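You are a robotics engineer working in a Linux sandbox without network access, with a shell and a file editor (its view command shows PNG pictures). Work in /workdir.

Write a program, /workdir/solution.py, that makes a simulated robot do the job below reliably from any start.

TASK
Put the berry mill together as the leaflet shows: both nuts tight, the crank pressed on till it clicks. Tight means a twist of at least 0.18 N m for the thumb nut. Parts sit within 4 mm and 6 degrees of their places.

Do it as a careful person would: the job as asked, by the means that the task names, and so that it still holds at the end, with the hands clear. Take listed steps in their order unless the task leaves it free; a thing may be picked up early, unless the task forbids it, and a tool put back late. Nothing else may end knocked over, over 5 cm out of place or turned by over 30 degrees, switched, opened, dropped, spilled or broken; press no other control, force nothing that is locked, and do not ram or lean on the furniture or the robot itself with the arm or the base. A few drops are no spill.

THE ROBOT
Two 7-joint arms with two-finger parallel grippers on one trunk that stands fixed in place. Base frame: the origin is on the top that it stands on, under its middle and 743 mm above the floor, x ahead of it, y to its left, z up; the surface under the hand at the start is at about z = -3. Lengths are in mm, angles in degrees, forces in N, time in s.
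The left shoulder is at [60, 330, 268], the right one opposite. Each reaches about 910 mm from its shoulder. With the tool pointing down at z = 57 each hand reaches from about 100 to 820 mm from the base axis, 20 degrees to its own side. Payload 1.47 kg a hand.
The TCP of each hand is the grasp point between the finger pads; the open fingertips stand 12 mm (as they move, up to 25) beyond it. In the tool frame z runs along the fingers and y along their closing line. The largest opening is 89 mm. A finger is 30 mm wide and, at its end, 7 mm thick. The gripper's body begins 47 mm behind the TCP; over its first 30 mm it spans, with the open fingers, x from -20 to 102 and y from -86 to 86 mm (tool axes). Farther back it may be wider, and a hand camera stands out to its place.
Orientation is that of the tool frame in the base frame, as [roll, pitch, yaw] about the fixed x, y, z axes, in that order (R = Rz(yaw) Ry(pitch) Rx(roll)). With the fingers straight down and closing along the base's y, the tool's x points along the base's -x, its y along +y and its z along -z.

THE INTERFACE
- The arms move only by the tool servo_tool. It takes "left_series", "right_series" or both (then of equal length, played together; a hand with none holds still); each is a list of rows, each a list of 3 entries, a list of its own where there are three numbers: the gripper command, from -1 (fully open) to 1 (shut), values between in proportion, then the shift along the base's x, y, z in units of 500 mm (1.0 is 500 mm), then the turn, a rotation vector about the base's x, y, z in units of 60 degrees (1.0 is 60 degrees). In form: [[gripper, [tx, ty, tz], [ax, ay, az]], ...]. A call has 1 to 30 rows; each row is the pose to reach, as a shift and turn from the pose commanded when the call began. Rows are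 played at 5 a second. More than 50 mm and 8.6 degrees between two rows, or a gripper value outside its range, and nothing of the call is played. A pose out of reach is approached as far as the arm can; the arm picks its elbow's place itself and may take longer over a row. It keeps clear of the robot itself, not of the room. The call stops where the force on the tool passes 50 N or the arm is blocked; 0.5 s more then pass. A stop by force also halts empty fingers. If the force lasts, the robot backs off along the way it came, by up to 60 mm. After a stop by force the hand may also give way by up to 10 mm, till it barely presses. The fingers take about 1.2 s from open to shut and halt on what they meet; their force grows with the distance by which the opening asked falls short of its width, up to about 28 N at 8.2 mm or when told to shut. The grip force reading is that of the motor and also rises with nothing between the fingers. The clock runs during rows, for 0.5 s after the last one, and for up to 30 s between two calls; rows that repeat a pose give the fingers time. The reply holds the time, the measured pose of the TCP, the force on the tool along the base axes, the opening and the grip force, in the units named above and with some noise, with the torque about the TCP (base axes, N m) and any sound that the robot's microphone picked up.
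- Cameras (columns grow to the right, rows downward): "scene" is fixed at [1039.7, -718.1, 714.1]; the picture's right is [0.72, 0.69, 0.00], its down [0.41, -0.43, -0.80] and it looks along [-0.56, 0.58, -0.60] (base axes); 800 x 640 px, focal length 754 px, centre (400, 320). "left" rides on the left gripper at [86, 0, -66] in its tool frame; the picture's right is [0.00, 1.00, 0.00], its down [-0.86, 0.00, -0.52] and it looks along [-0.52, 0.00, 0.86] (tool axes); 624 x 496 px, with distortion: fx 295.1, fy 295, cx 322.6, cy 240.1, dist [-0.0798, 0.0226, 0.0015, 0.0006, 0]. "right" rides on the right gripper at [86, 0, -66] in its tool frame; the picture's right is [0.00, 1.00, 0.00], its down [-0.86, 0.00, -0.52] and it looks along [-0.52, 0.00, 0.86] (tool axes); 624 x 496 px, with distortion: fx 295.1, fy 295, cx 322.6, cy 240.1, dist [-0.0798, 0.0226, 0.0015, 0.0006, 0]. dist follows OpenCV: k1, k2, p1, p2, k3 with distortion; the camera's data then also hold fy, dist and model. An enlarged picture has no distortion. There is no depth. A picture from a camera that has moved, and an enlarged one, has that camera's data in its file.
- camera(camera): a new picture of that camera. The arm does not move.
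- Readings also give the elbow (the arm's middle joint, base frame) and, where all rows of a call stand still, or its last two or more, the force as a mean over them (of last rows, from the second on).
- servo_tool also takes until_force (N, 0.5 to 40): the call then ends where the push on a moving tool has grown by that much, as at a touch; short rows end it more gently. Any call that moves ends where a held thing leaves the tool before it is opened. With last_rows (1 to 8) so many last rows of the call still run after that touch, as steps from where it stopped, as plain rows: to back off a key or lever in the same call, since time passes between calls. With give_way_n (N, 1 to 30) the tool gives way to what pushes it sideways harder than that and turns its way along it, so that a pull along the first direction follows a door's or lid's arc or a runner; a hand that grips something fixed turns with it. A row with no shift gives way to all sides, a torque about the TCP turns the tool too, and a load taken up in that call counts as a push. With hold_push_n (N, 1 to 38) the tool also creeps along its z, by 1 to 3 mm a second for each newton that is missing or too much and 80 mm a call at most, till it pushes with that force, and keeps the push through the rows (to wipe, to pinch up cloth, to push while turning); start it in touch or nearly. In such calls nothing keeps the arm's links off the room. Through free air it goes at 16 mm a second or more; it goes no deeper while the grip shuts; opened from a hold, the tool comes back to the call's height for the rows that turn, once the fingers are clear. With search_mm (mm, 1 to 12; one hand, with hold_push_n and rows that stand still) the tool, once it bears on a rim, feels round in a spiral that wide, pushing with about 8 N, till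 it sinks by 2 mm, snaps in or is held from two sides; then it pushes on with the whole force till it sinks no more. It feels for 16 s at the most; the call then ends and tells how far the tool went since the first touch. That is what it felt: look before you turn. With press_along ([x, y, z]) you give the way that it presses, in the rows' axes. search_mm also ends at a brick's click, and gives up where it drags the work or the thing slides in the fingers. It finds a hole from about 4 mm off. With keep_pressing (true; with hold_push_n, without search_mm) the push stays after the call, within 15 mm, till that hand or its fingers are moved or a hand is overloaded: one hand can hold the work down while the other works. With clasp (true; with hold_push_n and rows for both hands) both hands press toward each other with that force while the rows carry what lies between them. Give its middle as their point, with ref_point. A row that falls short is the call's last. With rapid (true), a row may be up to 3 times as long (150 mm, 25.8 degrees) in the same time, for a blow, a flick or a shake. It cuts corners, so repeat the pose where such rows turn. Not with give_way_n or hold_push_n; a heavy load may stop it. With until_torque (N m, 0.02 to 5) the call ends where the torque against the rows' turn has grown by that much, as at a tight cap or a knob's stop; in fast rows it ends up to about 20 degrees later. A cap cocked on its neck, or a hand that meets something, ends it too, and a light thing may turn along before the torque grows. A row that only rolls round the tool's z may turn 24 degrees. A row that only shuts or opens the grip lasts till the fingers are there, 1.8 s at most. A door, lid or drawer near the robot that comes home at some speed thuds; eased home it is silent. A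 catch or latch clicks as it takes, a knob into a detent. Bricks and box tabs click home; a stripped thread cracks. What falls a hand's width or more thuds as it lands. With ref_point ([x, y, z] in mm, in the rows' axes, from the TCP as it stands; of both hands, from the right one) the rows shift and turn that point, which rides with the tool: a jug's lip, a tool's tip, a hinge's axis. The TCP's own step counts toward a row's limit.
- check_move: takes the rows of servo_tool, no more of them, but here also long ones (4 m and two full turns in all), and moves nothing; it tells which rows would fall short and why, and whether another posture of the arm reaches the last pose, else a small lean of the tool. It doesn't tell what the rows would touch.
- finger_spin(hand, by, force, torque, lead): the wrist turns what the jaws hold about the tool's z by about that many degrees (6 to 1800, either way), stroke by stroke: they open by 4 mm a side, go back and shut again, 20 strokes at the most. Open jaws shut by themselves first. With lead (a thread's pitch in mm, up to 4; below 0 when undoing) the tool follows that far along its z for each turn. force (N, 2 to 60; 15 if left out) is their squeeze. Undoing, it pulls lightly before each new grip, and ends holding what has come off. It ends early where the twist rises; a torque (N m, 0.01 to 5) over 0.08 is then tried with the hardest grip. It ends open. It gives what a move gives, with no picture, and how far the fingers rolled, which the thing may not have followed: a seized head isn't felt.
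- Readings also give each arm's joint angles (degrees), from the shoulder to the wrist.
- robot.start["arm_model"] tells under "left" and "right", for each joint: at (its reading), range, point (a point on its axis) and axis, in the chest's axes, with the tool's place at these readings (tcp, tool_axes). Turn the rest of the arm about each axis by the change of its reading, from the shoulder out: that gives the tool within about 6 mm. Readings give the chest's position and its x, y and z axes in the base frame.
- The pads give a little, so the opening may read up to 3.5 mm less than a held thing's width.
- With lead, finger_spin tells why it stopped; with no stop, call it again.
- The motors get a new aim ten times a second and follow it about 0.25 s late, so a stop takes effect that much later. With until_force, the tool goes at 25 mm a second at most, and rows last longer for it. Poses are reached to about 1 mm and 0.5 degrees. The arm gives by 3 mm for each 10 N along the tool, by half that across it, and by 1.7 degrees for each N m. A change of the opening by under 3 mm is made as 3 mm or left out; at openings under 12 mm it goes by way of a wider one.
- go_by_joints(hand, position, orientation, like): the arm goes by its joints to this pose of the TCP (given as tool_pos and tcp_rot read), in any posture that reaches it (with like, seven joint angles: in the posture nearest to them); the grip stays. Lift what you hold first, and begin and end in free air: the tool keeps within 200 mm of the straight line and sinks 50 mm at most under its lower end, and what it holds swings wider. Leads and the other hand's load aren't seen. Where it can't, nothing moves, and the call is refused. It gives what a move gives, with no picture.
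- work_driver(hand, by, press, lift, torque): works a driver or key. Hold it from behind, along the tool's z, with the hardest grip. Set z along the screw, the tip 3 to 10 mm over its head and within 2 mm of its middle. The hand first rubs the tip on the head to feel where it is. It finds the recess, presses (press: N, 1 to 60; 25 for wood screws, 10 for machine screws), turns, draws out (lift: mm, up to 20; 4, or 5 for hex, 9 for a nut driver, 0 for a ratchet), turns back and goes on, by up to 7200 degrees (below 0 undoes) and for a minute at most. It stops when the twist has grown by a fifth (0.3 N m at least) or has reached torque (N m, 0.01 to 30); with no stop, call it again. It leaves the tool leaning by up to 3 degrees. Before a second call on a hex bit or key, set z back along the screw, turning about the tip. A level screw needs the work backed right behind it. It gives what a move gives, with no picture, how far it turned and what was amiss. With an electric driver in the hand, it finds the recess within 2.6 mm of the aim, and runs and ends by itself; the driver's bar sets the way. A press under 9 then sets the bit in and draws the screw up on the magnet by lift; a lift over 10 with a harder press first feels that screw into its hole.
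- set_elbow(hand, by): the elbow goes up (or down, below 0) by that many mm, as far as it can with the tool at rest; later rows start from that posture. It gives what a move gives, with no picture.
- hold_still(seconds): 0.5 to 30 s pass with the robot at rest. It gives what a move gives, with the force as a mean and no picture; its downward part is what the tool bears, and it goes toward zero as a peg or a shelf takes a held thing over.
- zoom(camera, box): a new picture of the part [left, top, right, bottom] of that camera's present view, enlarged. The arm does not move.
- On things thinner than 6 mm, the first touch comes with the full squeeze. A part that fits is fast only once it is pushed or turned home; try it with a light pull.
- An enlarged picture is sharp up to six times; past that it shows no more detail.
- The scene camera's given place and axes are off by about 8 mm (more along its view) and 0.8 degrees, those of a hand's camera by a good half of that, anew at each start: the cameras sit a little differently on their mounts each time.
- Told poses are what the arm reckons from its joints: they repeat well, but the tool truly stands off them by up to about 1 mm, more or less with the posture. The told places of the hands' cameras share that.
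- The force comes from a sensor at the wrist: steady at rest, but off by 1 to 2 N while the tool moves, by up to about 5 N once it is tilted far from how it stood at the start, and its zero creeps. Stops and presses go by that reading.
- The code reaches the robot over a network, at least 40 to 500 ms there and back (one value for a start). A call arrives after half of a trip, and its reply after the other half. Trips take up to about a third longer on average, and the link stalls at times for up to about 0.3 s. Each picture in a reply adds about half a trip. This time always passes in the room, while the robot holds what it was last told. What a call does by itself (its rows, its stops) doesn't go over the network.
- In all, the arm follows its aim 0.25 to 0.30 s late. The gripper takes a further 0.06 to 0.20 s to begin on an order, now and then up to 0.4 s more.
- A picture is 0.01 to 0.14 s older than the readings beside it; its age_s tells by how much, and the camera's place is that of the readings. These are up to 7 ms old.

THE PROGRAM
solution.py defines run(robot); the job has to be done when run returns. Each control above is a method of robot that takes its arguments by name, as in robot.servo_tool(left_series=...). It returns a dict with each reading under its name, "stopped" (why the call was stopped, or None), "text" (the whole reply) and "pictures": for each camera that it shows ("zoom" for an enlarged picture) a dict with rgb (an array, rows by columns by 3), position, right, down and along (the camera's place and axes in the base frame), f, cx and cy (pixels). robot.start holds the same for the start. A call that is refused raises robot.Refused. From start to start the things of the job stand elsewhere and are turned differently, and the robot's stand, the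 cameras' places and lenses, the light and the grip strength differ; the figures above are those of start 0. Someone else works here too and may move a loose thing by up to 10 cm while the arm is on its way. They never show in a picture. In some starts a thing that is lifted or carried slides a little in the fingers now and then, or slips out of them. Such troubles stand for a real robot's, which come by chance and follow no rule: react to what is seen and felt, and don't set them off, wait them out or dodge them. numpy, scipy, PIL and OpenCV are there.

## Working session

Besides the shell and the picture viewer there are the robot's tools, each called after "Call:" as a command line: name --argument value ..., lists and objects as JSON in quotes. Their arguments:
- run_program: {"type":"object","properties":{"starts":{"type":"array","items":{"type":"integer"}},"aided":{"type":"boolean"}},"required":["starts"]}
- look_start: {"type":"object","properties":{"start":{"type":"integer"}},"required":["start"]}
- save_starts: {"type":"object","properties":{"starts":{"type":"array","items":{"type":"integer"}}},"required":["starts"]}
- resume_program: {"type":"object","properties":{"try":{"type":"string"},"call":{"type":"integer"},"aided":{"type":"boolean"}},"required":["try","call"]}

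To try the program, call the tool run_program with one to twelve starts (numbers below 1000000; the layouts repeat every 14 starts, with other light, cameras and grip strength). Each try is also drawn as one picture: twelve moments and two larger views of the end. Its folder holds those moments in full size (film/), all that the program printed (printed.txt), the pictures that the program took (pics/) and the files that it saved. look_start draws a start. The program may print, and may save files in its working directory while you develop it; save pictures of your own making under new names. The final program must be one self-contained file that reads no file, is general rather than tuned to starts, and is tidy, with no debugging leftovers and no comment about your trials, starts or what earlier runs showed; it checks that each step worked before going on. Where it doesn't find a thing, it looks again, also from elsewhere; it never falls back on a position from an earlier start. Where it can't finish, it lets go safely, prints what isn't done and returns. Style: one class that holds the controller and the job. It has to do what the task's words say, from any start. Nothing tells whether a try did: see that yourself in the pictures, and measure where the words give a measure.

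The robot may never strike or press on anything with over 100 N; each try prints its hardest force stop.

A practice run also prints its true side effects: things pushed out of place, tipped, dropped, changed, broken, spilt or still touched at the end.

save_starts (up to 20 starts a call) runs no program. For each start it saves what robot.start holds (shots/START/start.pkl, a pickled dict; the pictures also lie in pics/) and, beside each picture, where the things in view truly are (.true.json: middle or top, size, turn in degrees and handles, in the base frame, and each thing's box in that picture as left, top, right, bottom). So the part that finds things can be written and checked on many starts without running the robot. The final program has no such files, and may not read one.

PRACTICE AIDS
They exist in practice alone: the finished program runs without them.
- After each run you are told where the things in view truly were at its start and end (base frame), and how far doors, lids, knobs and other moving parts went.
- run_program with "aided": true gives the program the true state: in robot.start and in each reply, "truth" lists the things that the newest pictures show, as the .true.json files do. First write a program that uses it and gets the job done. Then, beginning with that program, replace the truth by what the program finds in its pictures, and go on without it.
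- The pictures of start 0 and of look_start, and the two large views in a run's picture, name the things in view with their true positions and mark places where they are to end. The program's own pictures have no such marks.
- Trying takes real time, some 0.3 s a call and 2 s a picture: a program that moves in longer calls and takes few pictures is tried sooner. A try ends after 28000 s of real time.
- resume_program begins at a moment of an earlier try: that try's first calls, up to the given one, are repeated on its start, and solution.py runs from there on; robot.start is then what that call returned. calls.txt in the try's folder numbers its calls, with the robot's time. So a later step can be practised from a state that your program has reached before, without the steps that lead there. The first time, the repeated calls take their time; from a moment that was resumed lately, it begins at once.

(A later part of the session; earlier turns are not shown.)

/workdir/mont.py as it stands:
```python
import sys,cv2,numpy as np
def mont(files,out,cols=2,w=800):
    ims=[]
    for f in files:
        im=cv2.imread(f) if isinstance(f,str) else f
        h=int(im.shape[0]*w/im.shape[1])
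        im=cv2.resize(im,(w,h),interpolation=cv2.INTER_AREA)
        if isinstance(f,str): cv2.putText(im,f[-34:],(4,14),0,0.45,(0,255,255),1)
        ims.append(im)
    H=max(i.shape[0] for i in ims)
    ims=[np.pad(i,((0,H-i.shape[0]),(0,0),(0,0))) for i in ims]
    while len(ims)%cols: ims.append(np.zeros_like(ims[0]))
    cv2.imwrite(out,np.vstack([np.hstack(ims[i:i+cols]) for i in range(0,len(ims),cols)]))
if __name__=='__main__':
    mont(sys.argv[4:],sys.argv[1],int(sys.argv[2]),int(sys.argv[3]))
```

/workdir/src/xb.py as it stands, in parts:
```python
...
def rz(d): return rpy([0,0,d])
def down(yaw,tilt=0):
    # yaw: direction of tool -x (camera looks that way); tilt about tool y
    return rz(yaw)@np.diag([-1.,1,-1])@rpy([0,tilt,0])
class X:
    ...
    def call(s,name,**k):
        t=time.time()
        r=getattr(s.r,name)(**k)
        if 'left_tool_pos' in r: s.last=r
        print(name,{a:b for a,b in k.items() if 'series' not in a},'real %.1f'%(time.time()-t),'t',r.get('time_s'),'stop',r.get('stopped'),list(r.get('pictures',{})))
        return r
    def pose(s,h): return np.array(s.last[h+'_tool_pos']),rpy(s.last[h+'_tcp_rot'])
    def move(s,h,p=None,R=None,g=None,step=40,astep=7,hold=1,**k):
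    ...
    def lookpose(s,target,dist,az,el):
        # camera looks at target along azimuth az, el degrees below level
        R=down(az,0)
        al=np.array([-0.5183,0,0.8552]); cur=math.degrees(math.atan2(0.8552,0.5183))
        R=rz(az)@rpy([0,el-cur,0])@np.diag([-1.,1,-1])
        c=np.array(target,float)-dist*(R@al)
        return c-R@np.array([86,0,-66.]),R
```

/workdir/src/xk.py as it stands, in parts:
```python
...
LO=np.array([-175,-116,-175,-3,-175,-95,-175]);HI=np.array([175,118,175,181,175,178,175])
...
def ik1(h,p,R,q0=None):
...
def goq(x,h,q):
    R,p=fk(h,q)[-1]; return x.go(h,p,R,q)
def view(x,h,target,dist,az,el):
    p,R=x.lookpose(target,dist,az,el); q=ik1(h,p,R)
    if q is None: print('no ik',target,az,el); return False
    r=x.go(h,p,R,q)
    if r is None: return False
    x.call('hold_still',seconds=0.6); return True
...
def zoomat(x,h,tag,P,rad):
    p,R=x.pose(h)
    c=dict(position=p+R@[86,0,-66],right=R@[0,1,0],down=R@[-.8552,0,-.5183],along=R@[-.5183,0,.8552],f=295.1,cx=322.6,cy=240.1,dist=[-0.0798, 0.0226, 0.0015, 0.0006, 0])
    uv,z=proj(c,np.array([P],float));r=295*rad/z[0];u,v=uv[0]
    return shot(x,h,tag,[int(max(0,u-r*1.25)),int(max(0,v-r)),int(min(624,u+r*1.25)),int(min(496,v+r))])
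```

View /workdir/v/a.png

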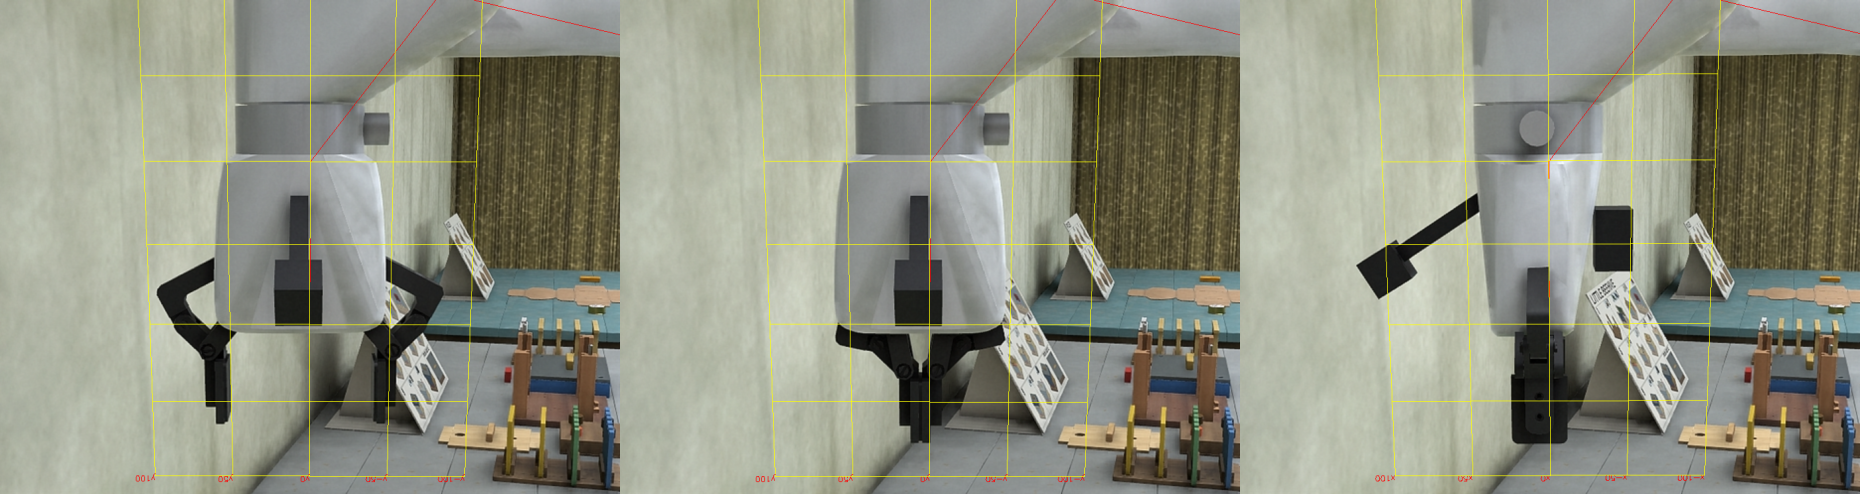

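View /workdir/v/b.png

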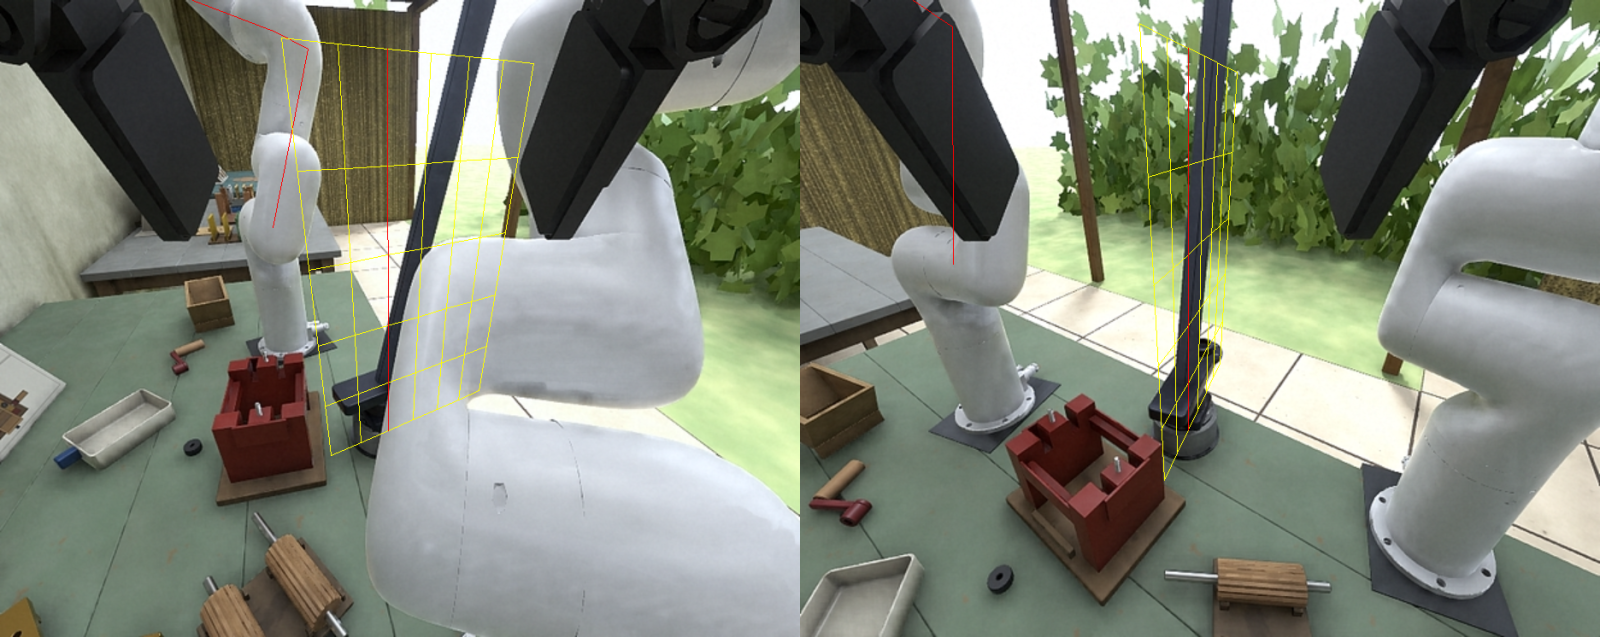

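```bash
cd /workdir
cat > src/e1.py <<'E'
def run(robot):
    x=X(robot)
    T={t['name']+str(i if t['name'] in('bearing cap','thumb nut') else ''):t for i,t in enumerate(robot.start['truth'])}
    print(T.keys())
    def via():
        p,R=x.pose('right')
    def tour(t,rad,views,tag):
        c=np.array(t['centre'])
        for az,el,d in views:
            p,R=x.lookpose(c,d,az+t['yaw'],el)
            q=ik1('right',p,R)
            if q is None or (q<LO+6).any() or (q>HI-6).any(): print('skip',tag,az,el); continue
            if view(x,'right',c,d,az+t['yaw'],el): zoomat(x,'right',tag,c,rad)
    goq(x,'left',[0,-30,0,110,0,100,-100])
    f=T['mill frame']
    tour(f,125,[(0,85,330),(40,50,330),(90,35,330),(130,50,330),(165,40,330),(215,55,330),(-90,40,330),(-40,50,330),(0,35,330)],'frame')
    tour(T['juice pan'],85,[(-130,85,260),(-130,50,330),(-90,45,330),(-40,45,330),(-180,45,330)],'pan')
    l=dict(T['long-shafted roller']);l['centre']=[266,-89,24]
    tour(l,105,[(84,85,280),(130,55,300),(180,50,300),(230,55,300)],'rollers')
    caps=[t for k,t in T.items() if k.startswith('bearing') and t['centre'][0]>300]
    tour(caps[0],45,[(56,85,230),(100,50,300),(56,45,300),(180,45,300)],'cap')
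    nuts=[t for k,t in T.items() if k.startswith('thumb') and t['centre'][0]<400]
    tour(nuts[0],25,[(137,85,230),(230,50,250),(50,40,250)],'nut')
    tour(T['crank'],60,[(6,55,300),(50,50,300),(-40,45,330),(20,40,330)],'crank')
    tour(T['wooden hopper'],110,[(112,55,340),(150,45,360),(80,40,360),(112,30,380)],'hopper')
    y=f['yaw'];c=np.array(f['centre'])
    p=c+rz(y)@[-55,40,0];p[2]=230
    goq(x,'right',ik1('right',[420,-250,330],down(y+90)))
    x.move('right',p,down(y+90),g=-0.2);p[2]=122;x.move('right',p,step=15,until_force=10)
    x.move('right',g=1,hold=8); x.call('hold_still',seconds=1); print(x.last['text'])
    x.move('right',p+[0,0,15],step=2,until_force=25); x.call('hold_still',seconds=1); print(x.last['text'])
    x.move('right',p,step=2,until_force=25)
    x.move('right',p+[-50,0,0],step=5,until_force=25)
    x.move('right',p+[-80,0,0],down(y+90+40),step=5,astep=3)
    x.move('right',g=-0.2,hold=8);x.move('right',x.pose('right')[0]+[0,0,100])
E
cat src/xb.py src/xk.py src/e1.py > solution.py
```

```text
(no output)
```

Call:
run_program --starts '[8]' --aided true

```text
start 8: the program ran to its end; ended at 132 s after 70 calls; force stops 0; side effects: none; picture: runs/007_start8/film.png
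truly, at the start (base frame, mm): mill frame middle [491.0, -247.0, 66.0], turned 8.0 degrees; juice pan middle [603.0, -43.0, 15.0], turned 129.0 degrees; long-shafted roller middle [277.0, -122.0, 24.0], turned -84.0 degrees; short-shafted roller middle [255.0, -56.0, 24.0], turned -84.0 degrees; bearing cap middle [412.0, -42.0, 12.0], turned -56.0 degrees; bearing cap middle [189.0, 75.0, 12.0], turned 18.0 degrees; wooden hopper middle [912.0, -210.0, 41.0], turned -112.0 degrees; thumb nut middle [329.0, -276.0, 6.0], turned -137.0 degrees; thumb nut middle [540.0, 95.0, 6.0], turned 21.0 degrees; crank middle [851.0, -69.0, 9.0], turned -6.0 degrees; leaflet middle [613.0, 232.0, 127.0], turned -7.0 degrees; roller cradle middle [259.0, -91.0, 8.0], turned 6.0 degrees
truly, at the end (base frame, mm): mill frame middle [437.0, -213.0, 66.0], turned 37.0 degrees; juice pan middle [603.0, -43.0, 15.0], turned 129.0 degrees; long-shafted roller middle [277.0, -122.0, 24.0], turned -84.0 degrees; short-shafted roller middle [255.0, -56.0, 24.0], turned -84.0 degrees; bearing cap middle [412.0, -42.0, 12.0], turned -56.0 degrees; bearing cap middle [189.0, 75.0, 12.0], turned 18.0 degrees; wooden hopper middle [912.0, -210.0, 41.0], turned -112.0 degrees; thumb nut middle [329.0, -276.0, 6.0], turned -137.0 degrees; thumb nut middle [540.0, 95.0, 6.0], turned 21.0 degrees; crank middle [851.0, -69.0, 9.0], turned -6.0 degrees; roller cradle middle [259.0, -91.0, 8.0], turned 6.0 degrees
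3.39, 19.2]
right_moment: [0.14, -0.03, -0.33]
right_grip_width: 30.4
right_grasp_force: 28.3
right_joint angles: [12.9, -7.6, 4.1, 143.3, 1.6, 44.3, 98.2]
right_elbow: [72.1, -323.1, 564.9]
chest position: [-0.0, -0.1, 268.0]
chest axes: [[1.0, 0.0, 0.0003], [0.0, 1.0, -0.0001], [-0.0003, 0.0001, 1.0]]
servo_tool {'until_force': 25} real 1.9 t 117.1 stop None []
    right [429.7, -214.7, 128.1] [179.4, 0.3, -82.4] F [-12.3, -0.7, 0.5] M [0.47, -0.35, -0.12] w 30.4 27.7 q [12.9, -6.7, 4.2, 142.1, 1.3, 45.2, 98.6]
hold_still {'seconds': 1} real 1.5 t 118.7 stop None []
time_s: 118.7
left_tool_pos: [359.6, 329.6, 436.5]
left_tcp_rot: [179.8, 0.0, -100.0]
left_force: [0.2, -0.3, 0.1]
left_mean force: [0.27, -0.29, 0.16]
left_moment: [0.04, 0.04, -0.01]
left_grip_width: 88.8
left_grasp_force: 0.0
left_joint angles: [0.4, -29.7, -0.1, 109.9, -0.1, 100.1, -99.8]
left_elbow: [-39.8, 331.0, 549.1]
right_tool_pos: [430.1, -214.7, 128.2]
right_tcp_rot: [179.3, 0.2, -82.4]
right_force: [-10.0, -0.5, -0.5]
right_mean force: [-11.2, -0.26, 0.96]
right_moment: [0.55, -0.28, -0.14]
right_grip_width: 30.4
right_grasp_force: 28.4
right_joint angles: [12.9, -6.5, 4.2, 141.9, 1.1, 45.3, 98.8]
right_elbow: [77.0, -322.0, 564.9]
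chest position: [0.1, -0.1, 268.0]
chest axes: [[1.0, 0.0, 0.0], [0.0, 1.0, 0.0], [0.0, 0.0, 1.0]]
servo_tool {'until_force': 25} real 1.4 t 120.3 stop None []
    right [430.1, -214.6, 128.2] [179.3, 0.1, -82.5] F [-18.6, -3.1, 14.3] M [0.17, 0.04, -0.21] w 30.4 27.7 q [12.9, -6.5, 4.3, 141.9, 1.0, 45.3, 98.9]
servo_tool {'until_force': 25} real 2.1 t 122.7 stop stopped in row 9 (right hand): the force on the tool changed by as much as was asked; the commanded pose now lies on the row's line, as far along as the tool got []
    right [407.2, -213.3, 127.5] [-178.7, 0.6, -81.2] F [-10.3, 0.4, 4.0] M [0.32, -0.29, 0.02] w 30.4 27.9 q [13.6, -11.8, 4.9, 148.0, 2.0, 42.5, 98.1]
servo_tool {} real 3.0 t 126.3 stop None []
    right [361.5, -214.8, 127.5] [-179.0, -0.9, -43.8] F [10.9, -0.1, 5.6] M [-0.04, -0.12, -0.76] w 34.4 27.6 q [19.3, -20.9, 2.0, 156.0, 0.4, 43.6, 64.6]
servo_tool {} real 2.2 t 130.0 stop None []
    right [361.3, -214.5, 127.5] [-179.1, -0.9, -44.4] F [-0.1, 0.0, -0.1] M [0.01, 0.0, 0.0] w 53.6 0.0 q [19.1, -20.8, 2.2, 155.9, 0.5, 43.7, 65.2]
servo_tool {} real 0.9 t 131.6 stop None []
    right [355.1, -215.6, 222.4] [-179.9, -0.1, -42.1] F [0.0, 0.1, -0.2] M [-0.01, 0.0, 0.0] w 53.6 0.0 q [19.2, -30.4, 1.8, 146.0, 1.0, 64.2, 62.4]
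```

```bash
cd /workdir; d=$(ls -d runs/* | tail -1); echo $d; grep 'skip\|REF\|no ik\|stop st\|mean force' $d/printed.txt | cut -c1-250;  grep -A1 '^servo' $d/printed.txt | cut -c1-190
```

```text
runs/007_start8
skip frame 0 85
skip frame 40 50
skip frame 0 35
skip pan -130 85
skip pan -90 45
skip rollers 130 55
skip rollers 230 55
skip cap 100 50
skip nut 137 85
skip crank 6 55
skip crank 50 50
skip crank -40 45
skip crank 20 40
skip hopper 112 55
left_mean force: [0.28, -0.28, 0.17]
right_mean force: [-18.71, -3.39, 19.2]
left_mean force: [0.27, -0.29, 0.16]
right_mean force: [-11.2, -0.26, 0.96]
servo_tool {'until_force': 25} real 2.1 t 122.7 stop stopped in row 9 (right hand): the force on the tool changed by as much as was asked; the commanded pose now lies on the row's line, as far along as the tool got []
servo_tool {} real 1.0 t 105.1 stop None []
    right [430.9, -215.0, 230.5] [179.9, -0.2, -82.3] F [0.1, 0.1, 0.1] M [-0.01, 0.01, -0.01] w 52.8 0.0 q [13.5, -15.4, 3.6, 132.5, 0.8, 63.1, 98.9]
servo_tool {'until_force': 10} real 3.1 t 110.2 stop None []
    right [432.4, -215.0, 125.0] [-179.7, -0.1, -82.4] F [-0.2, 0.0, 4.5] M [0.07, -0.16, 0.0] w 53.2 0.9 q [12.9, -6.4, 4.3, 142.6, 0.5, 43.5, 99.2]
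servo_tool {} real 2.9 t 113.5 stop None []
    right [426.8, -216.0, 127.9] [179.9, 0.6, -82.4] F [-18.6, -3.0, 19.9] M [0.21, 0.19, -0.15] w 30.4 27.8 q [12.9, -7.6, 4.0, 143.3, 1.7, 44.3, 98.1]
--
servo_tool {'until_force': 25} real 1.9 t 117.1 stop None []
    right [429.7, -214.7, 128.1] [179.4, 0.3, -82.4] F [-12.3, -0.7, 0.5] M [0.47, -0.35, -0.12] w 30.4 27.7 q [12.9, -6.7, 4.2, 142.1, 1.3, 45.2, 98.6]
--
servo_tool {'until_force': 25} real 1.4 t 120.3 stop None []
    right [430.1, -214.6, 128.2] [179.3, 0.1, -82.5] F [-18.6, -3.1, 14.3] M [0.17, 0.04, -0.21] w 30.4 27.7 q [12.9, -6.5, 4.3, 141.9, 1.0, 45.3, 98.9]
servo_tool {'until_force': 25} real 2.1 t 122.7 stop stopped in row 9 (right hand): the force on the tool changed by as much as was asked; the commanded pose now lies on the row's line, as f
    right [407.2, -213.3, 127.5] [-178.7, 0.6, -81.2] F [-10.3, 0.4, 4.0] M [0.32, -0.29, 0.02] w 30.4 27.9 q [13.6, -11.8, 4.9, 148.0, 2.0, 42.5, 98.1]
servo_tool {} real 3.0 t 126.3 stop None []
    right [361.5, -214.8, 127.5] [-179.0, -0.9, -43.8] F [10.9, -0.1, 5.6] M [-0.04, -0.12, -0.76] w 34.4 27.6 q [19.3, -20.9, 2.0, 156.0, 0.4, 43.6, 64.6]
servo_tool {} real 2.2 t 130.0 stop None []
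    right [361.3, -214.5, 127.5] [-179.1, -0.9, -44.4] F [-0.1, 0.0, -0.1] M [0.01, 0.0, 0.0] w 53.6 0.0 q [19.1, -20.8, 2.2, 155.9, 0.5, 43.7, 65.2]
servo_tool {} real 0.9 t 131.6 stop None []
    right [355.1, -215.6, 222.4] [-179.9, -0.1, -42.1] F [0.0, 0.1, -0.2] M [-0.01, 0.0, 0.0] w 53.6 0.0 q [19.2, -30.4, 1.8, 146.0, 1.0, 64.2, 62.4]
```

```bash
cd /workdir
python3 - <<'E'
import pickle
from mont import mont
L=pickle.load(open('runs/007_start8/log.pkl','rb'))
print([(i,c['tag']) for i,c in enumerate(L)])
mont([c['rgb'][::-1,::-1,::-1].copy() for c in L if c['tag']=='frame'],'v/a.png',3,620)
mont([c['rgb'][::-1,::-1,::-1].copy() for c in L if c['tag']!='frame'],'v/b.png',4,470)
E
```

```text
[(0, 'frame'), (1, 'frame'), (2, 'frame'), (3, 'frame'), (4, 'frame'), (5, 'frame'), (6, 'pan'), (7, 'pan'), (8, 'pan'), (9, 'rollers'), (10, 'rollers'), (11, 'cap'), (12, 'cap'), (13, 'cap'), (14, 'nut'), (15, 'nut'), (16, 'hopper'), (17, 'hopper'), (18, 'hopper')]
```

View /workdir/v/a.png

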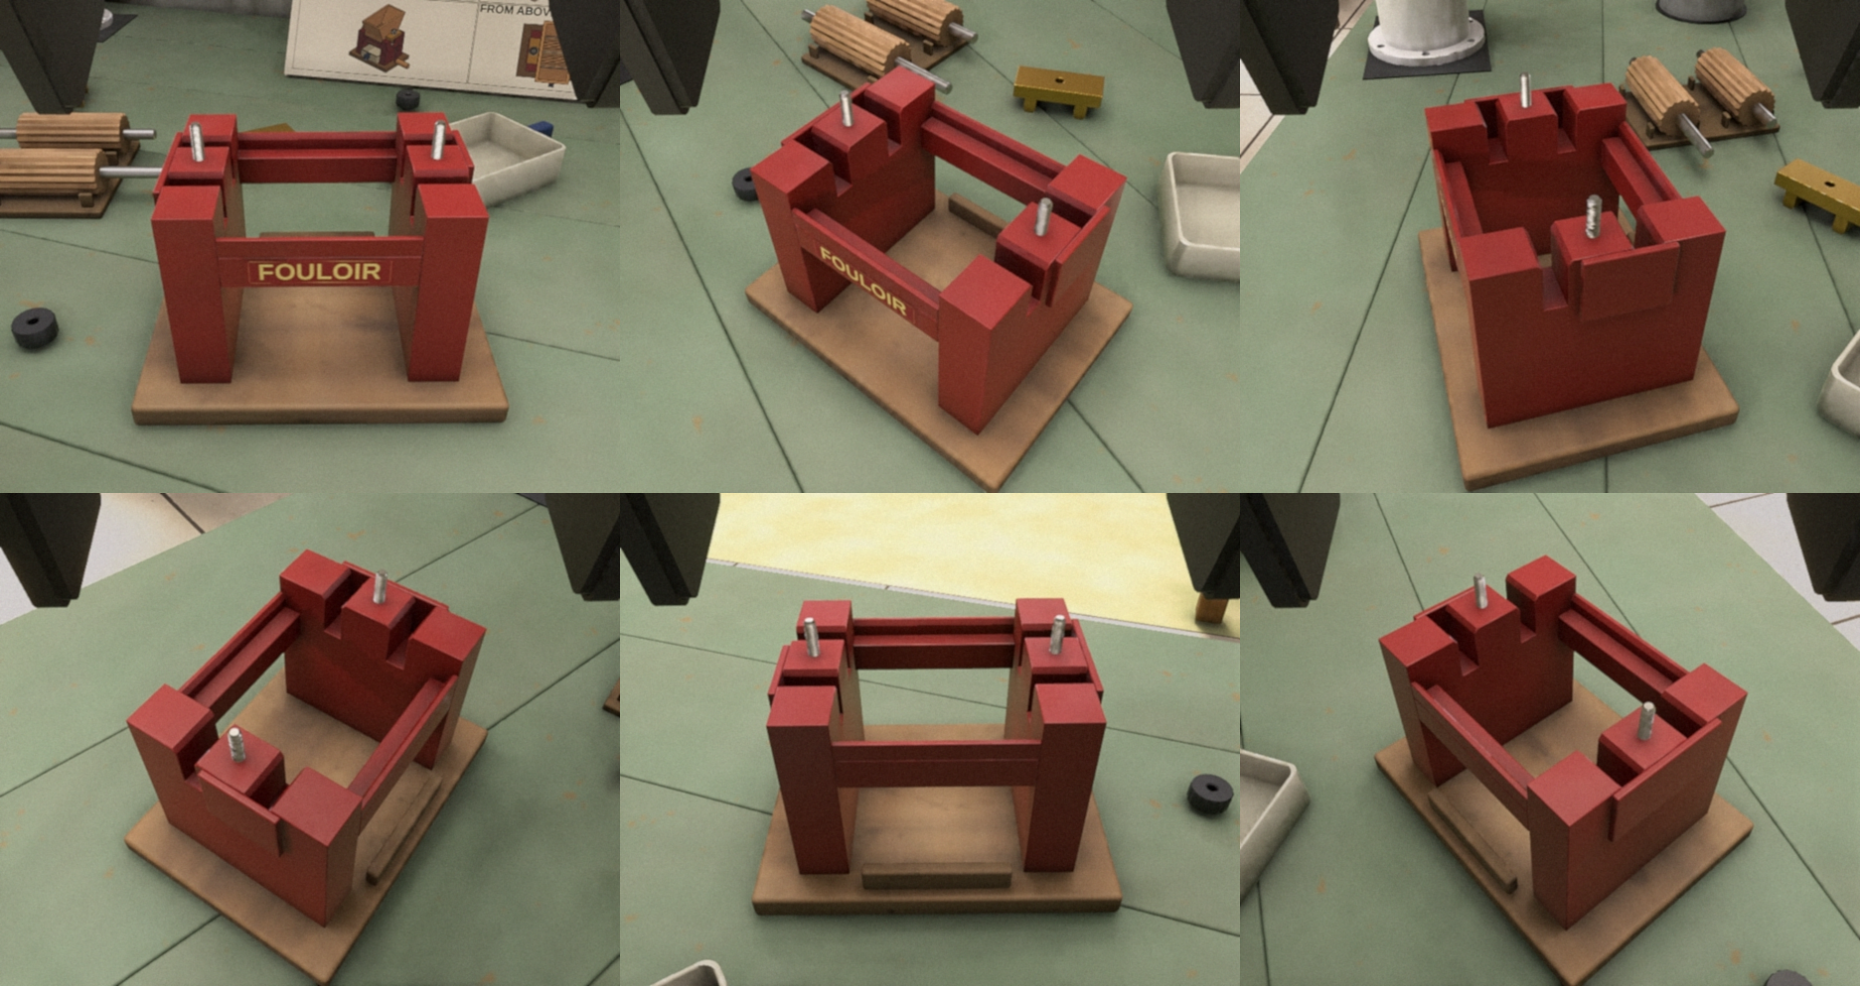

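View /workdir/v/b.png

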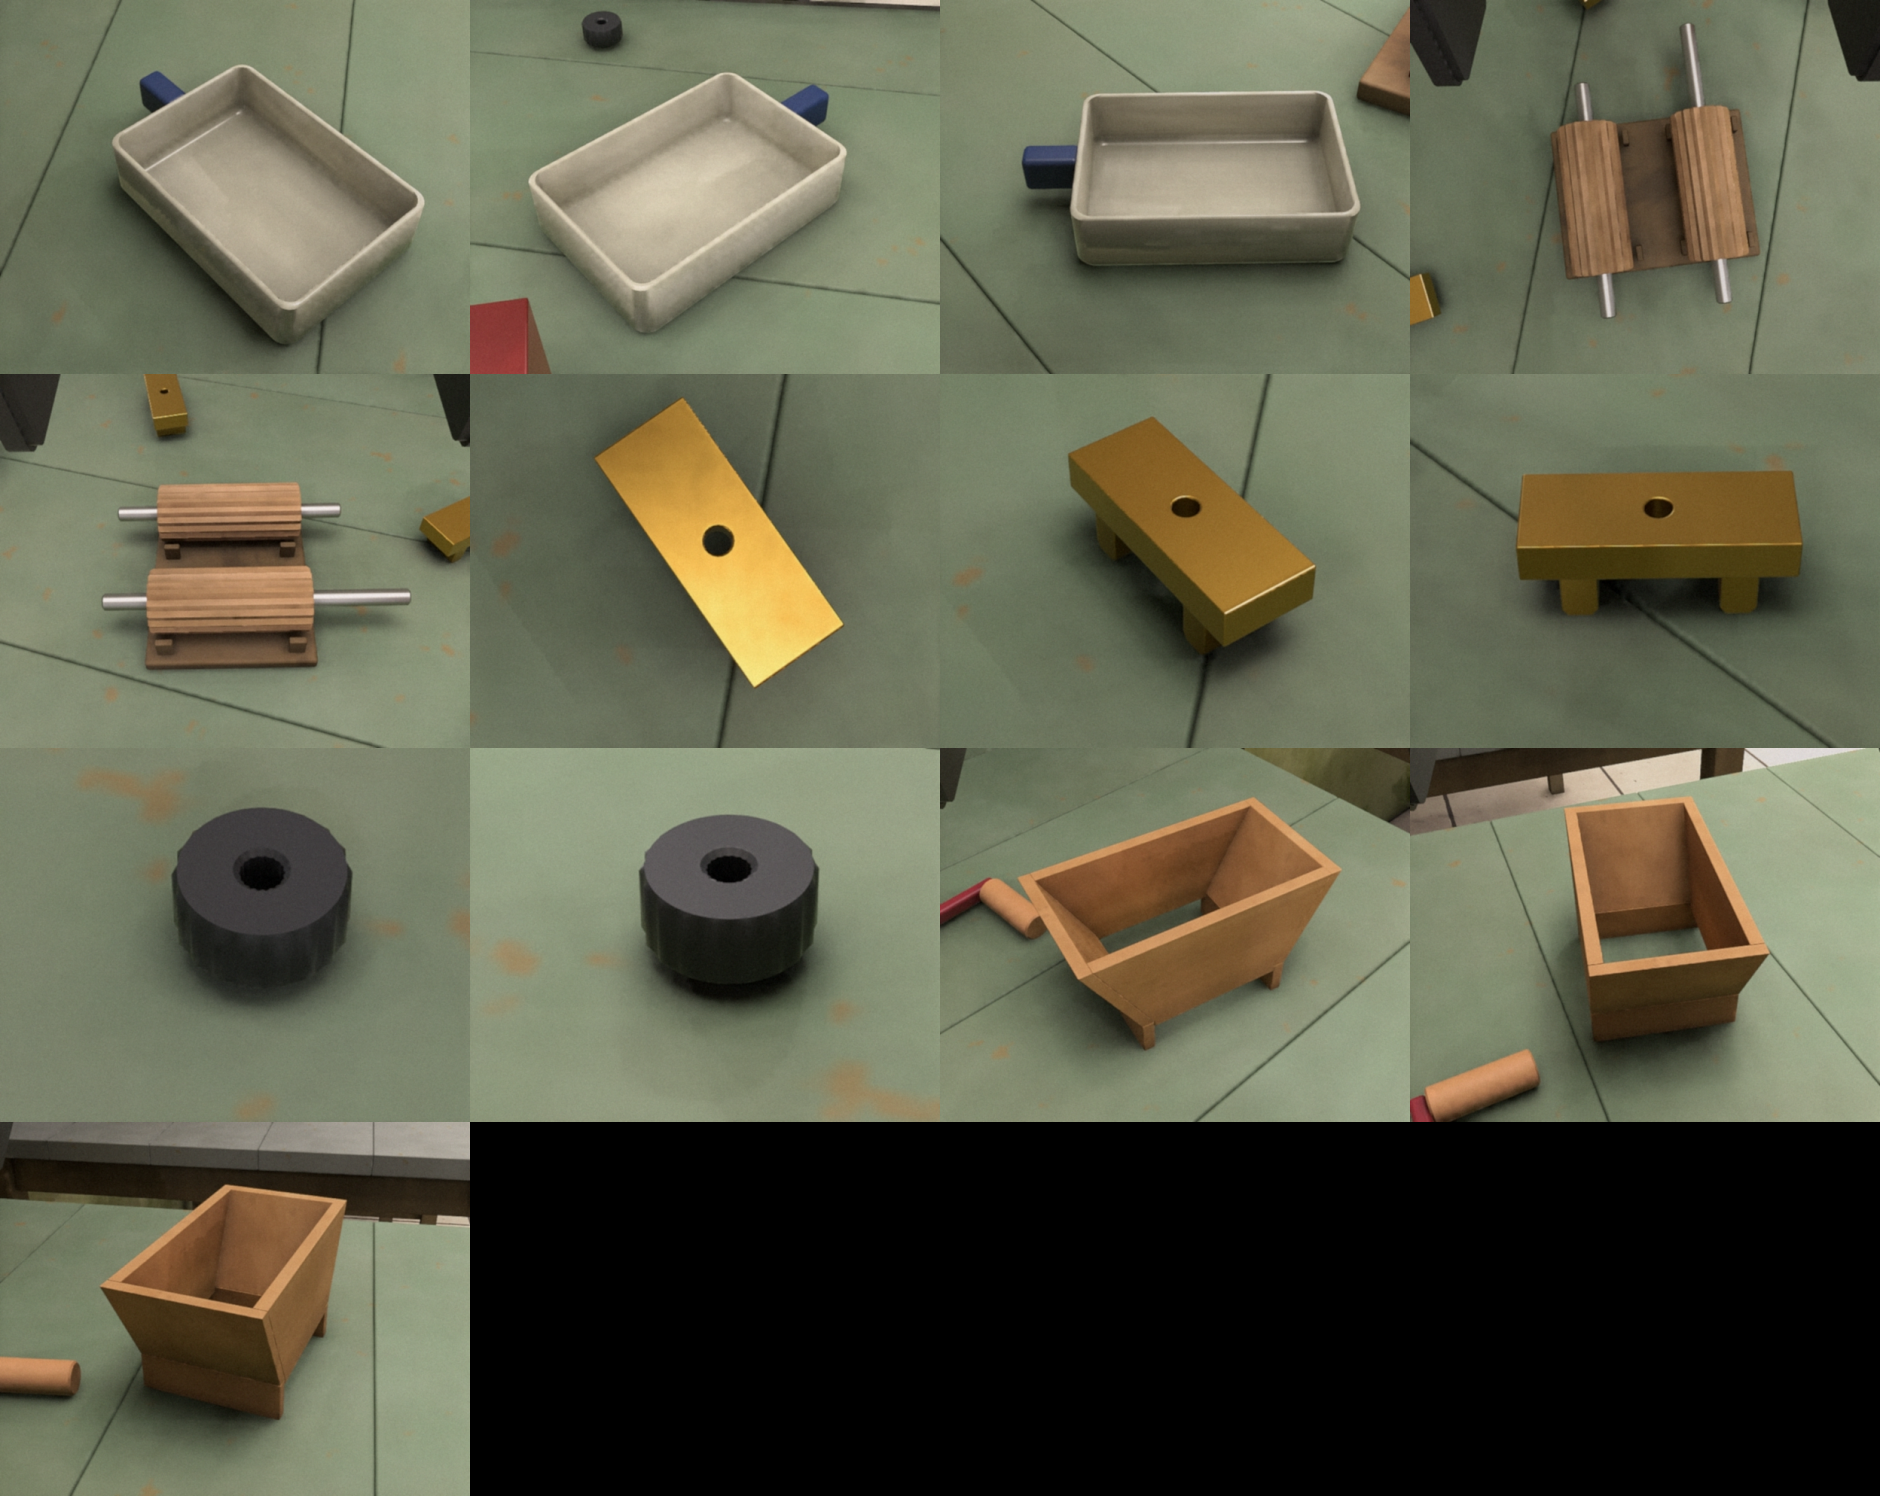

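```bash
cd /workdir; cat > src/a_head.py <<'E'
"""Puts the berry mill together: pan, rollers, caps, nuts, hopper, crank.

Lengths are in mm, angles in degrees, forces in N. A pose is a 4x4 matrix.
"""
import itertools
from types import SimpleNamespace as Record

import cv2
import numpy as np
from scipy import ndimage
from scipy.spatial.transform import Rotation

HANDS = ("left", "right")
X, Y, Z = np.eye(3)


# ------------------------------------------------------------------ poses

def pose(position=(0, 0, 0), rotation=np.eye(3)):
    result = np.eye(4)
    result[:3, :3], result[:3, 3] = rotation, position
    return result


def shift(x=0.0, y=0.0, z=0.0):
    return pose((x, y, z))


def turn(axis, angle):
    return pose(rotation=Rotation.from_rotvec(np.radians(angle) * np.asarray(axis, float)).as_matrix())


def nudge(step):
    """The pose given by a shift and a rotation vector, six numbers."""
    return pose(step[:3], Rotation.from_rotvec(step[3:], degrees=True).as_matrix())


def inverse(p):
    return pose(-p[:3, :3].T @ p[:3, 3], p[:3, :3].T)


def apply(p, points):
    return np.asarray(points, float) @ p[:3, :3].T + p[:3, 3]


def unit(v):
    return v / np.maximum(np.linalg.norm(v, axis=-1, keepdims=True), 1e-9)


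def bearing(v):
    return float(np.degrees(np.arctan2(v[1], v[0])))


def wrap(angle):
    return (angle + 180) % 360 - 180


def gap(a, b):
    """Shift and rotation vector, in the outer axes, that lead from pose a to pose b."""
    spin = Rotation.from_matrix(b[:3, :3] @ a[:3, :3].T).as_rotvec(degrees=True)
    return np.r_[b[:3, 3] - a[:3, 3], spin]


def apart(a, b):
    """Distance and angle between two poses."""
    step = gap(a, b)
    return np.linalg.norm(step[:3]), np.linalg.norm(step[3:])


def blend(a, b, share):
    step = gap(a, b) * share
    return pose(a[:3, 3] + step[:3], nudge(step)[:3, :3] @ a[:3, :3])


def moved(p, offset):
    """The pose shifted along the outer axes."""
    return pose(offset) @ p


E
cat > src/b_solid.py <<'E'
# ----------------------------------------------------------------- solids

TABLE, RED, WOOD, BRASS, BLACK, WHITE, BLUE, STEEL, BROWN, ROBOT = range(10)


def prism(outline, axis, low, high, stuff, smooth=False):
    """A convex outline (in the two axes that follow `axis`) drawn out from low to high."""
    outline = np.asarray(outline, float)
    ends = [np.c_[np.full(len(outline), level), outline] for level in (low, high)]
    return Record(corners=np.roll(np.vstack(ends), axis, axis=1), stuff=stuff, smooth=smooth)


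def box(x, y, z, stuff):
    return prism([(x[0], y[0]), (x[1], y[0]), (x[1], y[1]), (x[0], y[1])], 2, z[0], z[1], stuff)


def circle(radius, centre=(0, 0), sides=20):
    angle = np.arange(sides) * 2 * np.pi / sides
    return np.c_[np.cos(angle), np.sin(angle)] * radius * (1 + 3.3 / sides ** 2) + centre


def rod(axis, centre, radius, low, high, stuff, sides=20):
    return prism(circle(radius, centre, sides), axis, low, high, stuff, smooth=True)


def build(solids, scale=1.0):
    """Gathers convex solids into the arrays that ray casting and edge finding need."""
    corners, normals, levels, first, stuff, edges, faces, smooth = ([] for _ in range(8))
    for solid in solids:
        points = solid.corners * scale
        count, base, face = len(points) // 2, len(corners), len(normals)
        first.append(face)
        spans = [(i, (i + 1) % count, i + count) for i in range(count)]
        spans += [(o, o + count // 3, o + 2 * count // 3) for o in (0, count)]
        for a, b, c in spans:
            normal = unit(np.cross(points[b] - points[a], points[c] - points[a]))
            normal *= np.sign(normal @ (points[a] - points.mean(0)))
            normals.append(normal)
            levels.append(normal @ points[a])
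            stuff.append(solid.stuff)
        for i in range(count):
            a, b = base + i, base + (i + 1) % count
            edges += [(a, b), (a + count, b + count), (a, a + count)]
            faces += [(face + i, face + count), (face + i, face + count + 1),
                      (face + i, face + (i - 1) % count)]
            smooth += [False, False, solid.smooth]
        corners.extend(points)
    corners = np.array(corners)
    middle = (corners.min(0) + corners.max(0)) / 2
    return Record(corners=corners, normals=np.array(normals), levels=np.array(levels),
                  first=np.array(first), stuff=np.array(stuff), edges=np.array(edges),
                  faces=np.array(faces), smooth=np.array(smooth), middle=middle,
                  radius=np.linalg.norm(corners - middle, axis=1).max())


def cast(bodies, origin, rays):
    """First hit of each ray on the (shape, pose) bodies: ray lengths, normals, stuffs, body numbers."""
    depth, normal = np.full(len(rays), 1e6), np.zeros((len(rays), 3))
    stuff, owner = np.full(len(rays), TABLE), np.full(len(rays), -1)
    for number, (shape, place) in enumerate(bodies):
        start, ways = apply(inverse(place), origin), rays @ place[:3, :3]
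        aside = np.linalg.norm(np.cross(unit(ways), shape.middle - start), axis=1)
        near = np.flatnonzero(aside < shape.radius)
        if not len(near):
            continue
        slope = (ways[near] @ shape.normals.T).astype(np.float32)
        slope[slope == 0] = 1e-12
        reach = (shape.levels - shape.normals @ start).astype(np.float32) / slope
        entering = np.where(slope < 0, reach, np.float32(-1e6))
        enter = np.maximum.reduceat(entering, shape.first, axis=1)
        leave = np.minimum.reduceat(np.where(slope > 0, reach, np.float32(1e6)), shape.first, axis=1)
        enter = np.where((enter < leave) & (enter > 0), enter, np.float32(1e6)).min(1)
        closer = enter < depth[near]
        face = (entering[closer] == enter[closer, None]).argmax(1)
        near = near[closer]
        depth[near], stuff[near], owner[near] = enter[closer], shape.stuff[face], number
        normal[near] = shape.normals[face] @ place[:3, :3].T
    return depth, normal, stuff, owner


E
cat > dev_fit.py <<'E'
exec(open('/workdir/src/a_head.py').read()+open('/workdir/src/b_solid.py').read())
import pickle
from scipy.optimize import least_squares
from mont import mont
def campose(c): return pose(c['position'],np.array([c['right'],c['down'],c['along']]).T)
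def project(c,P): return P[:,:2]/P[:,2:]*c['f']+[c['cx']-.5,c['cy']-.5]
def samples(c,cam,shape,place,others=(),step=7):
    rel=inverse(cam)@place;o=inverse(rel)[:3,3]
    fr=shape.normals@o>shape.levels;f1,f2=fr[shape.faces].T
    E=shape.edges[(f1!=f2)|(f1&~shape.smooth)]
    uv=project(c,apply(rel,shape.corners));L=np.linalg.norm(uv[E[:,1]]-uv[E[:,0]],axis=1)
    n=np.floor(L/step+0.6).astype(int);E=np.repeat(E,n,0);t=np.concatenate([(np.arange(k)+.5)/k for k in n])
    P=apply(rel,shape.corners[E[:,0]]*(1-t[:,None])+shape.corners[E[:,1]]*t[:,None])
    p=project(c,P);tg=unit(uv[E[:,1]]-uv[E[:,0]]);nr=tg[:,::-1]*[1,-1]
    B=[(shape,rel)]+[(s,inverse(cam)@q) for s,q in others]
    ray=lambda q:np.c_[(q-[c['cx']-.5,c['cy']-.5])/c['f'],np.ones(len(q))]
    d=cast(B,np.zeros(3),ray(p))[0];a=cast(B,np.zeros(3),ray(p+nr*1.5));b=cast(B,np.zeros(3),ray(p-nr*1.5))
    H,W=c['rgb'].shape[:2]
    ok=(d>P[:,2]-.7)&((a[2]!=b[2])|((a[1]*b[1]).sum(1)<.9)|(abs(a[0]-b[0])>6))&(p>8).all(1)&(p<[W-8,H-8]).all(1)
    return E[ok],t[ok],p[ok],nr[ok]
def measure(c,p,nr,R):
    if 'g' not in c: c['g']=cv2.GaussianBlur(np.sqrt(c['rgb'].astype(np.float32))*16,(0,0),.8)
    k=np.arange(-R-1,R+1.01,.5);tg=nr[:,::-1]*[1,-1];pr=0
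    for s in(-2,0,2):
        q=(p[:,None]+nr[:,None]*k[None,:,None]+tg[:,None]*s).astype(np.float32)
        pr=pr+cv2.remap(c['g'],q[...,0],q[...,1],cv2.INTER_LINEAR,borderMode=cv2.BORDER_REPLICATE)/3
    d=pr[:,2:]-pr[:,:-2];d=d-0.6*d.mean(2,keepdims=True);g=np.linalg.norm(d,axis=2);k=k[1:-1]
    pk=(g[:,1:-1]>=g[:,2:])&(g[:,1:-1]>g[:,:-2]);sc=np.where(pk,np.sqrt(g[:,1:-1])*np.exp(-(k[1:-1]/R)**2),0)
    i=sc.argmax(1)+1;r=np.arange(len(p));a,b,e=g[r,i-1],g[r,i],g[r,i+1]
    off=k[i]+.25*(a-e)/np.minimum(a-2*b+e,-1e-6)
    return p+nr*off[:,None],(sc.max(1)>1.1)&(abs(off)<R),b
def fit(views,make,D,free,place,corr,dof,camfree,scale=1,Rs=(12,8,6,4,3,2),others=()):
    D=dict(D)
    for R in Rs:
        sh=build(make(Record(**D)),scale);S=[]
        for c in views:
            E,t,p,nr=samples(c,campose(c)@nudge(corr[:6]),sh,place,others);m,ok,g=measure(c,p,nr,R);S.append((E[ok],t[ok,None],m[ok],nr[ok]))
        def un(x):
            d=dict(D);d.update({k:D[k]+x[i] for i,k in enumerate(free)});st=np.zeros(6);st[dof]=x[len(free):len(free)+len(dof)]
            cc=corr.copy();cc[:camfree]+=x[len(free)+len(dof):]
            return d,pose(place[:3,3]+st[:3],nudge(st)[:3,:3]@place[:3,:3]),cc
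        def res(x):
            d,pl,cc=un(x);V=np.vstack([s.corners for s in make(Record(**d))])*scale;o=[]
            for c,(E,t,m,nr) in zip(views,S):
                P=apply(inverse(campose(c)@nudge(cc[:6]))@pl,V[E[:,0]]*(1-t)+V[E[:,1]]*t);P[:,:2]*=1+cc[6]/100
                o.append(((project(c,P)-m)*nr).sum(1))
            return np.r_[np.concatenate(o),x*.3]
        r=least_squares(res,np.zeros(len(free)+len(dof)+camfree),loss='cauchy',f_scale=max(.5,R/5),max_nfev=12)
        D,place,corr=un(r.x)
    print('n',len(r.fun),'med',np.median(abs(r.fun)).round(2),'pos',place[:3,3].round(2),'rpy',Rotation.from_matrix(place[:3,:3]).as_euler('xyz',degrees=True).round(2),'corr',corr.round(2))
    print({k:round(float(v),2) for k,v in D.items()})
    return D,place,corr
def draw(views,make,D,place,corr,scale=1,k=1.0):
    sh=build(make(Record(**D)),scale);out=[]
    for c in views:
        im=cv2.resize(np.sqrt(c['rgb'][...,::-1]*255.).astype(np.uint8),None,fx=2,fy=2);E,t,p,nr=samples(c,campose(c)@nudge(corr[:6]),sh,place,step=4)
        p=(p-[c['cx'],c['cy']])*(1+corr[6]/100)+[c['cx'],c['cy']]
        for q in p: cv2.circle(im,(int(q[0]*2+1),int(q[1]*2+1)),1,(255,0,0),-1)
        out.append(im[::-1,::-1].copy())
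    return out
def mk_frame(d):
    S=[box((-d.bx,d.bx),(-d.by,d.by),(0,d.bz),BROWN),box((-d.sx,d.sx),(d.sy0,d.sy1),(d.bz,d.sz),BROWN)]
    for s in(-1,1):
        x=(s*d.wi,s*d.wo)
        S+=[box(x,(-d.wy,d.wy),(d.bz,d.slot),RED),box(x,(-d.s0,d.s0),(d.slot,d.mid),RED),rod(2,(s*d.stx,0),d.str,d.mid,d.stz,STEEL,12)]
        for t in(-1,1): S+=[box(x,(t*d.s1,t*d.wy),(d.slot,d.top),RED)]
        S+=[box((s*d.wo,s*d.po),(-d.py if s<0 else d.pyf,d.py),(d.pz0,d.pz1),RED)]
        S+=[box((-d.wi,d.wi),(s*d.ri,s*d.ro),(d.rz0,d.rz1),RED),box((-d.wi,d.wi),(s*d.li,s*d.ro),(d.rz1,d.lz),RED)]
    return S
FR=dict(bx=96,by=72,bz=12,sx=38,sy0=62,sy1=68,sz=22,wi=47,wo=75,wy=56,slot=94,s0=14.5,s1=27.5,mid=116,top=116,stx=61,str=3,stz=136,po=79,py=31,pyf=-11,pz0=86,pz1=115,ri=44,ro=56,rz0=80,rz1=96,li=53,lz=102)
E
cat > t1.py <<'E'
from dev_fit import *
L=pickle.load(open('runs/007_start8/log.pkl','rb'));V=[c for c in L if c['tag']=='frame']
pl=shift(491,-247,-1)@turn(Z,8);corr=np.zeros(7);s=189/192
D,pl,corr=fit(V,mk_frame,FR,['wi','wo','wy','top'],pl,corr,[0,1,2,5],6,s,Rs=(20,16,12,10,8,6))
D['mid']=D['top']
mont(draw(V[:5:1],mk_frame,D,pl,corr,s)[1:],'v/a.png',2,900)
E
time python3 t1.py
```

```text
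n 5403 med 0.88 pos [ 491.4  -247.13   -1.52] rpy [0.   0.   8.23] corr [  1.04  -3.93 -10.47   0.03   0.31   0.47   0.  ]
{'bx': 96.0, 'by': 72.0, 'bz': 12.0, 'sx': 38.0, 'sy0': 62.0, 'sy1': 68.0, 'sz': 22.0, 'wi': 46.6, 'wo': 73.25, 'wy': 55.82, 'slot': 94.0, 's0': 14.5, 's1': 27.5, 'mid': 116.0, 'top': 116.87, 'stx': 61.0, 'str': 3.0, 'stz': 136.0, 'po': 79.0, 'py': 31.0, 'pyf': -11.0, 'pz0': 86.0, 'pz1': 115.0, 'ri': 44.0, 'ro': 56.0, 'rz0': 80.0, 'rz1': 96.0, 'li': 53.0, 'lz': 102.0}
real	0m2.131s
user	0m3.359s
sys	0m0.207s
```

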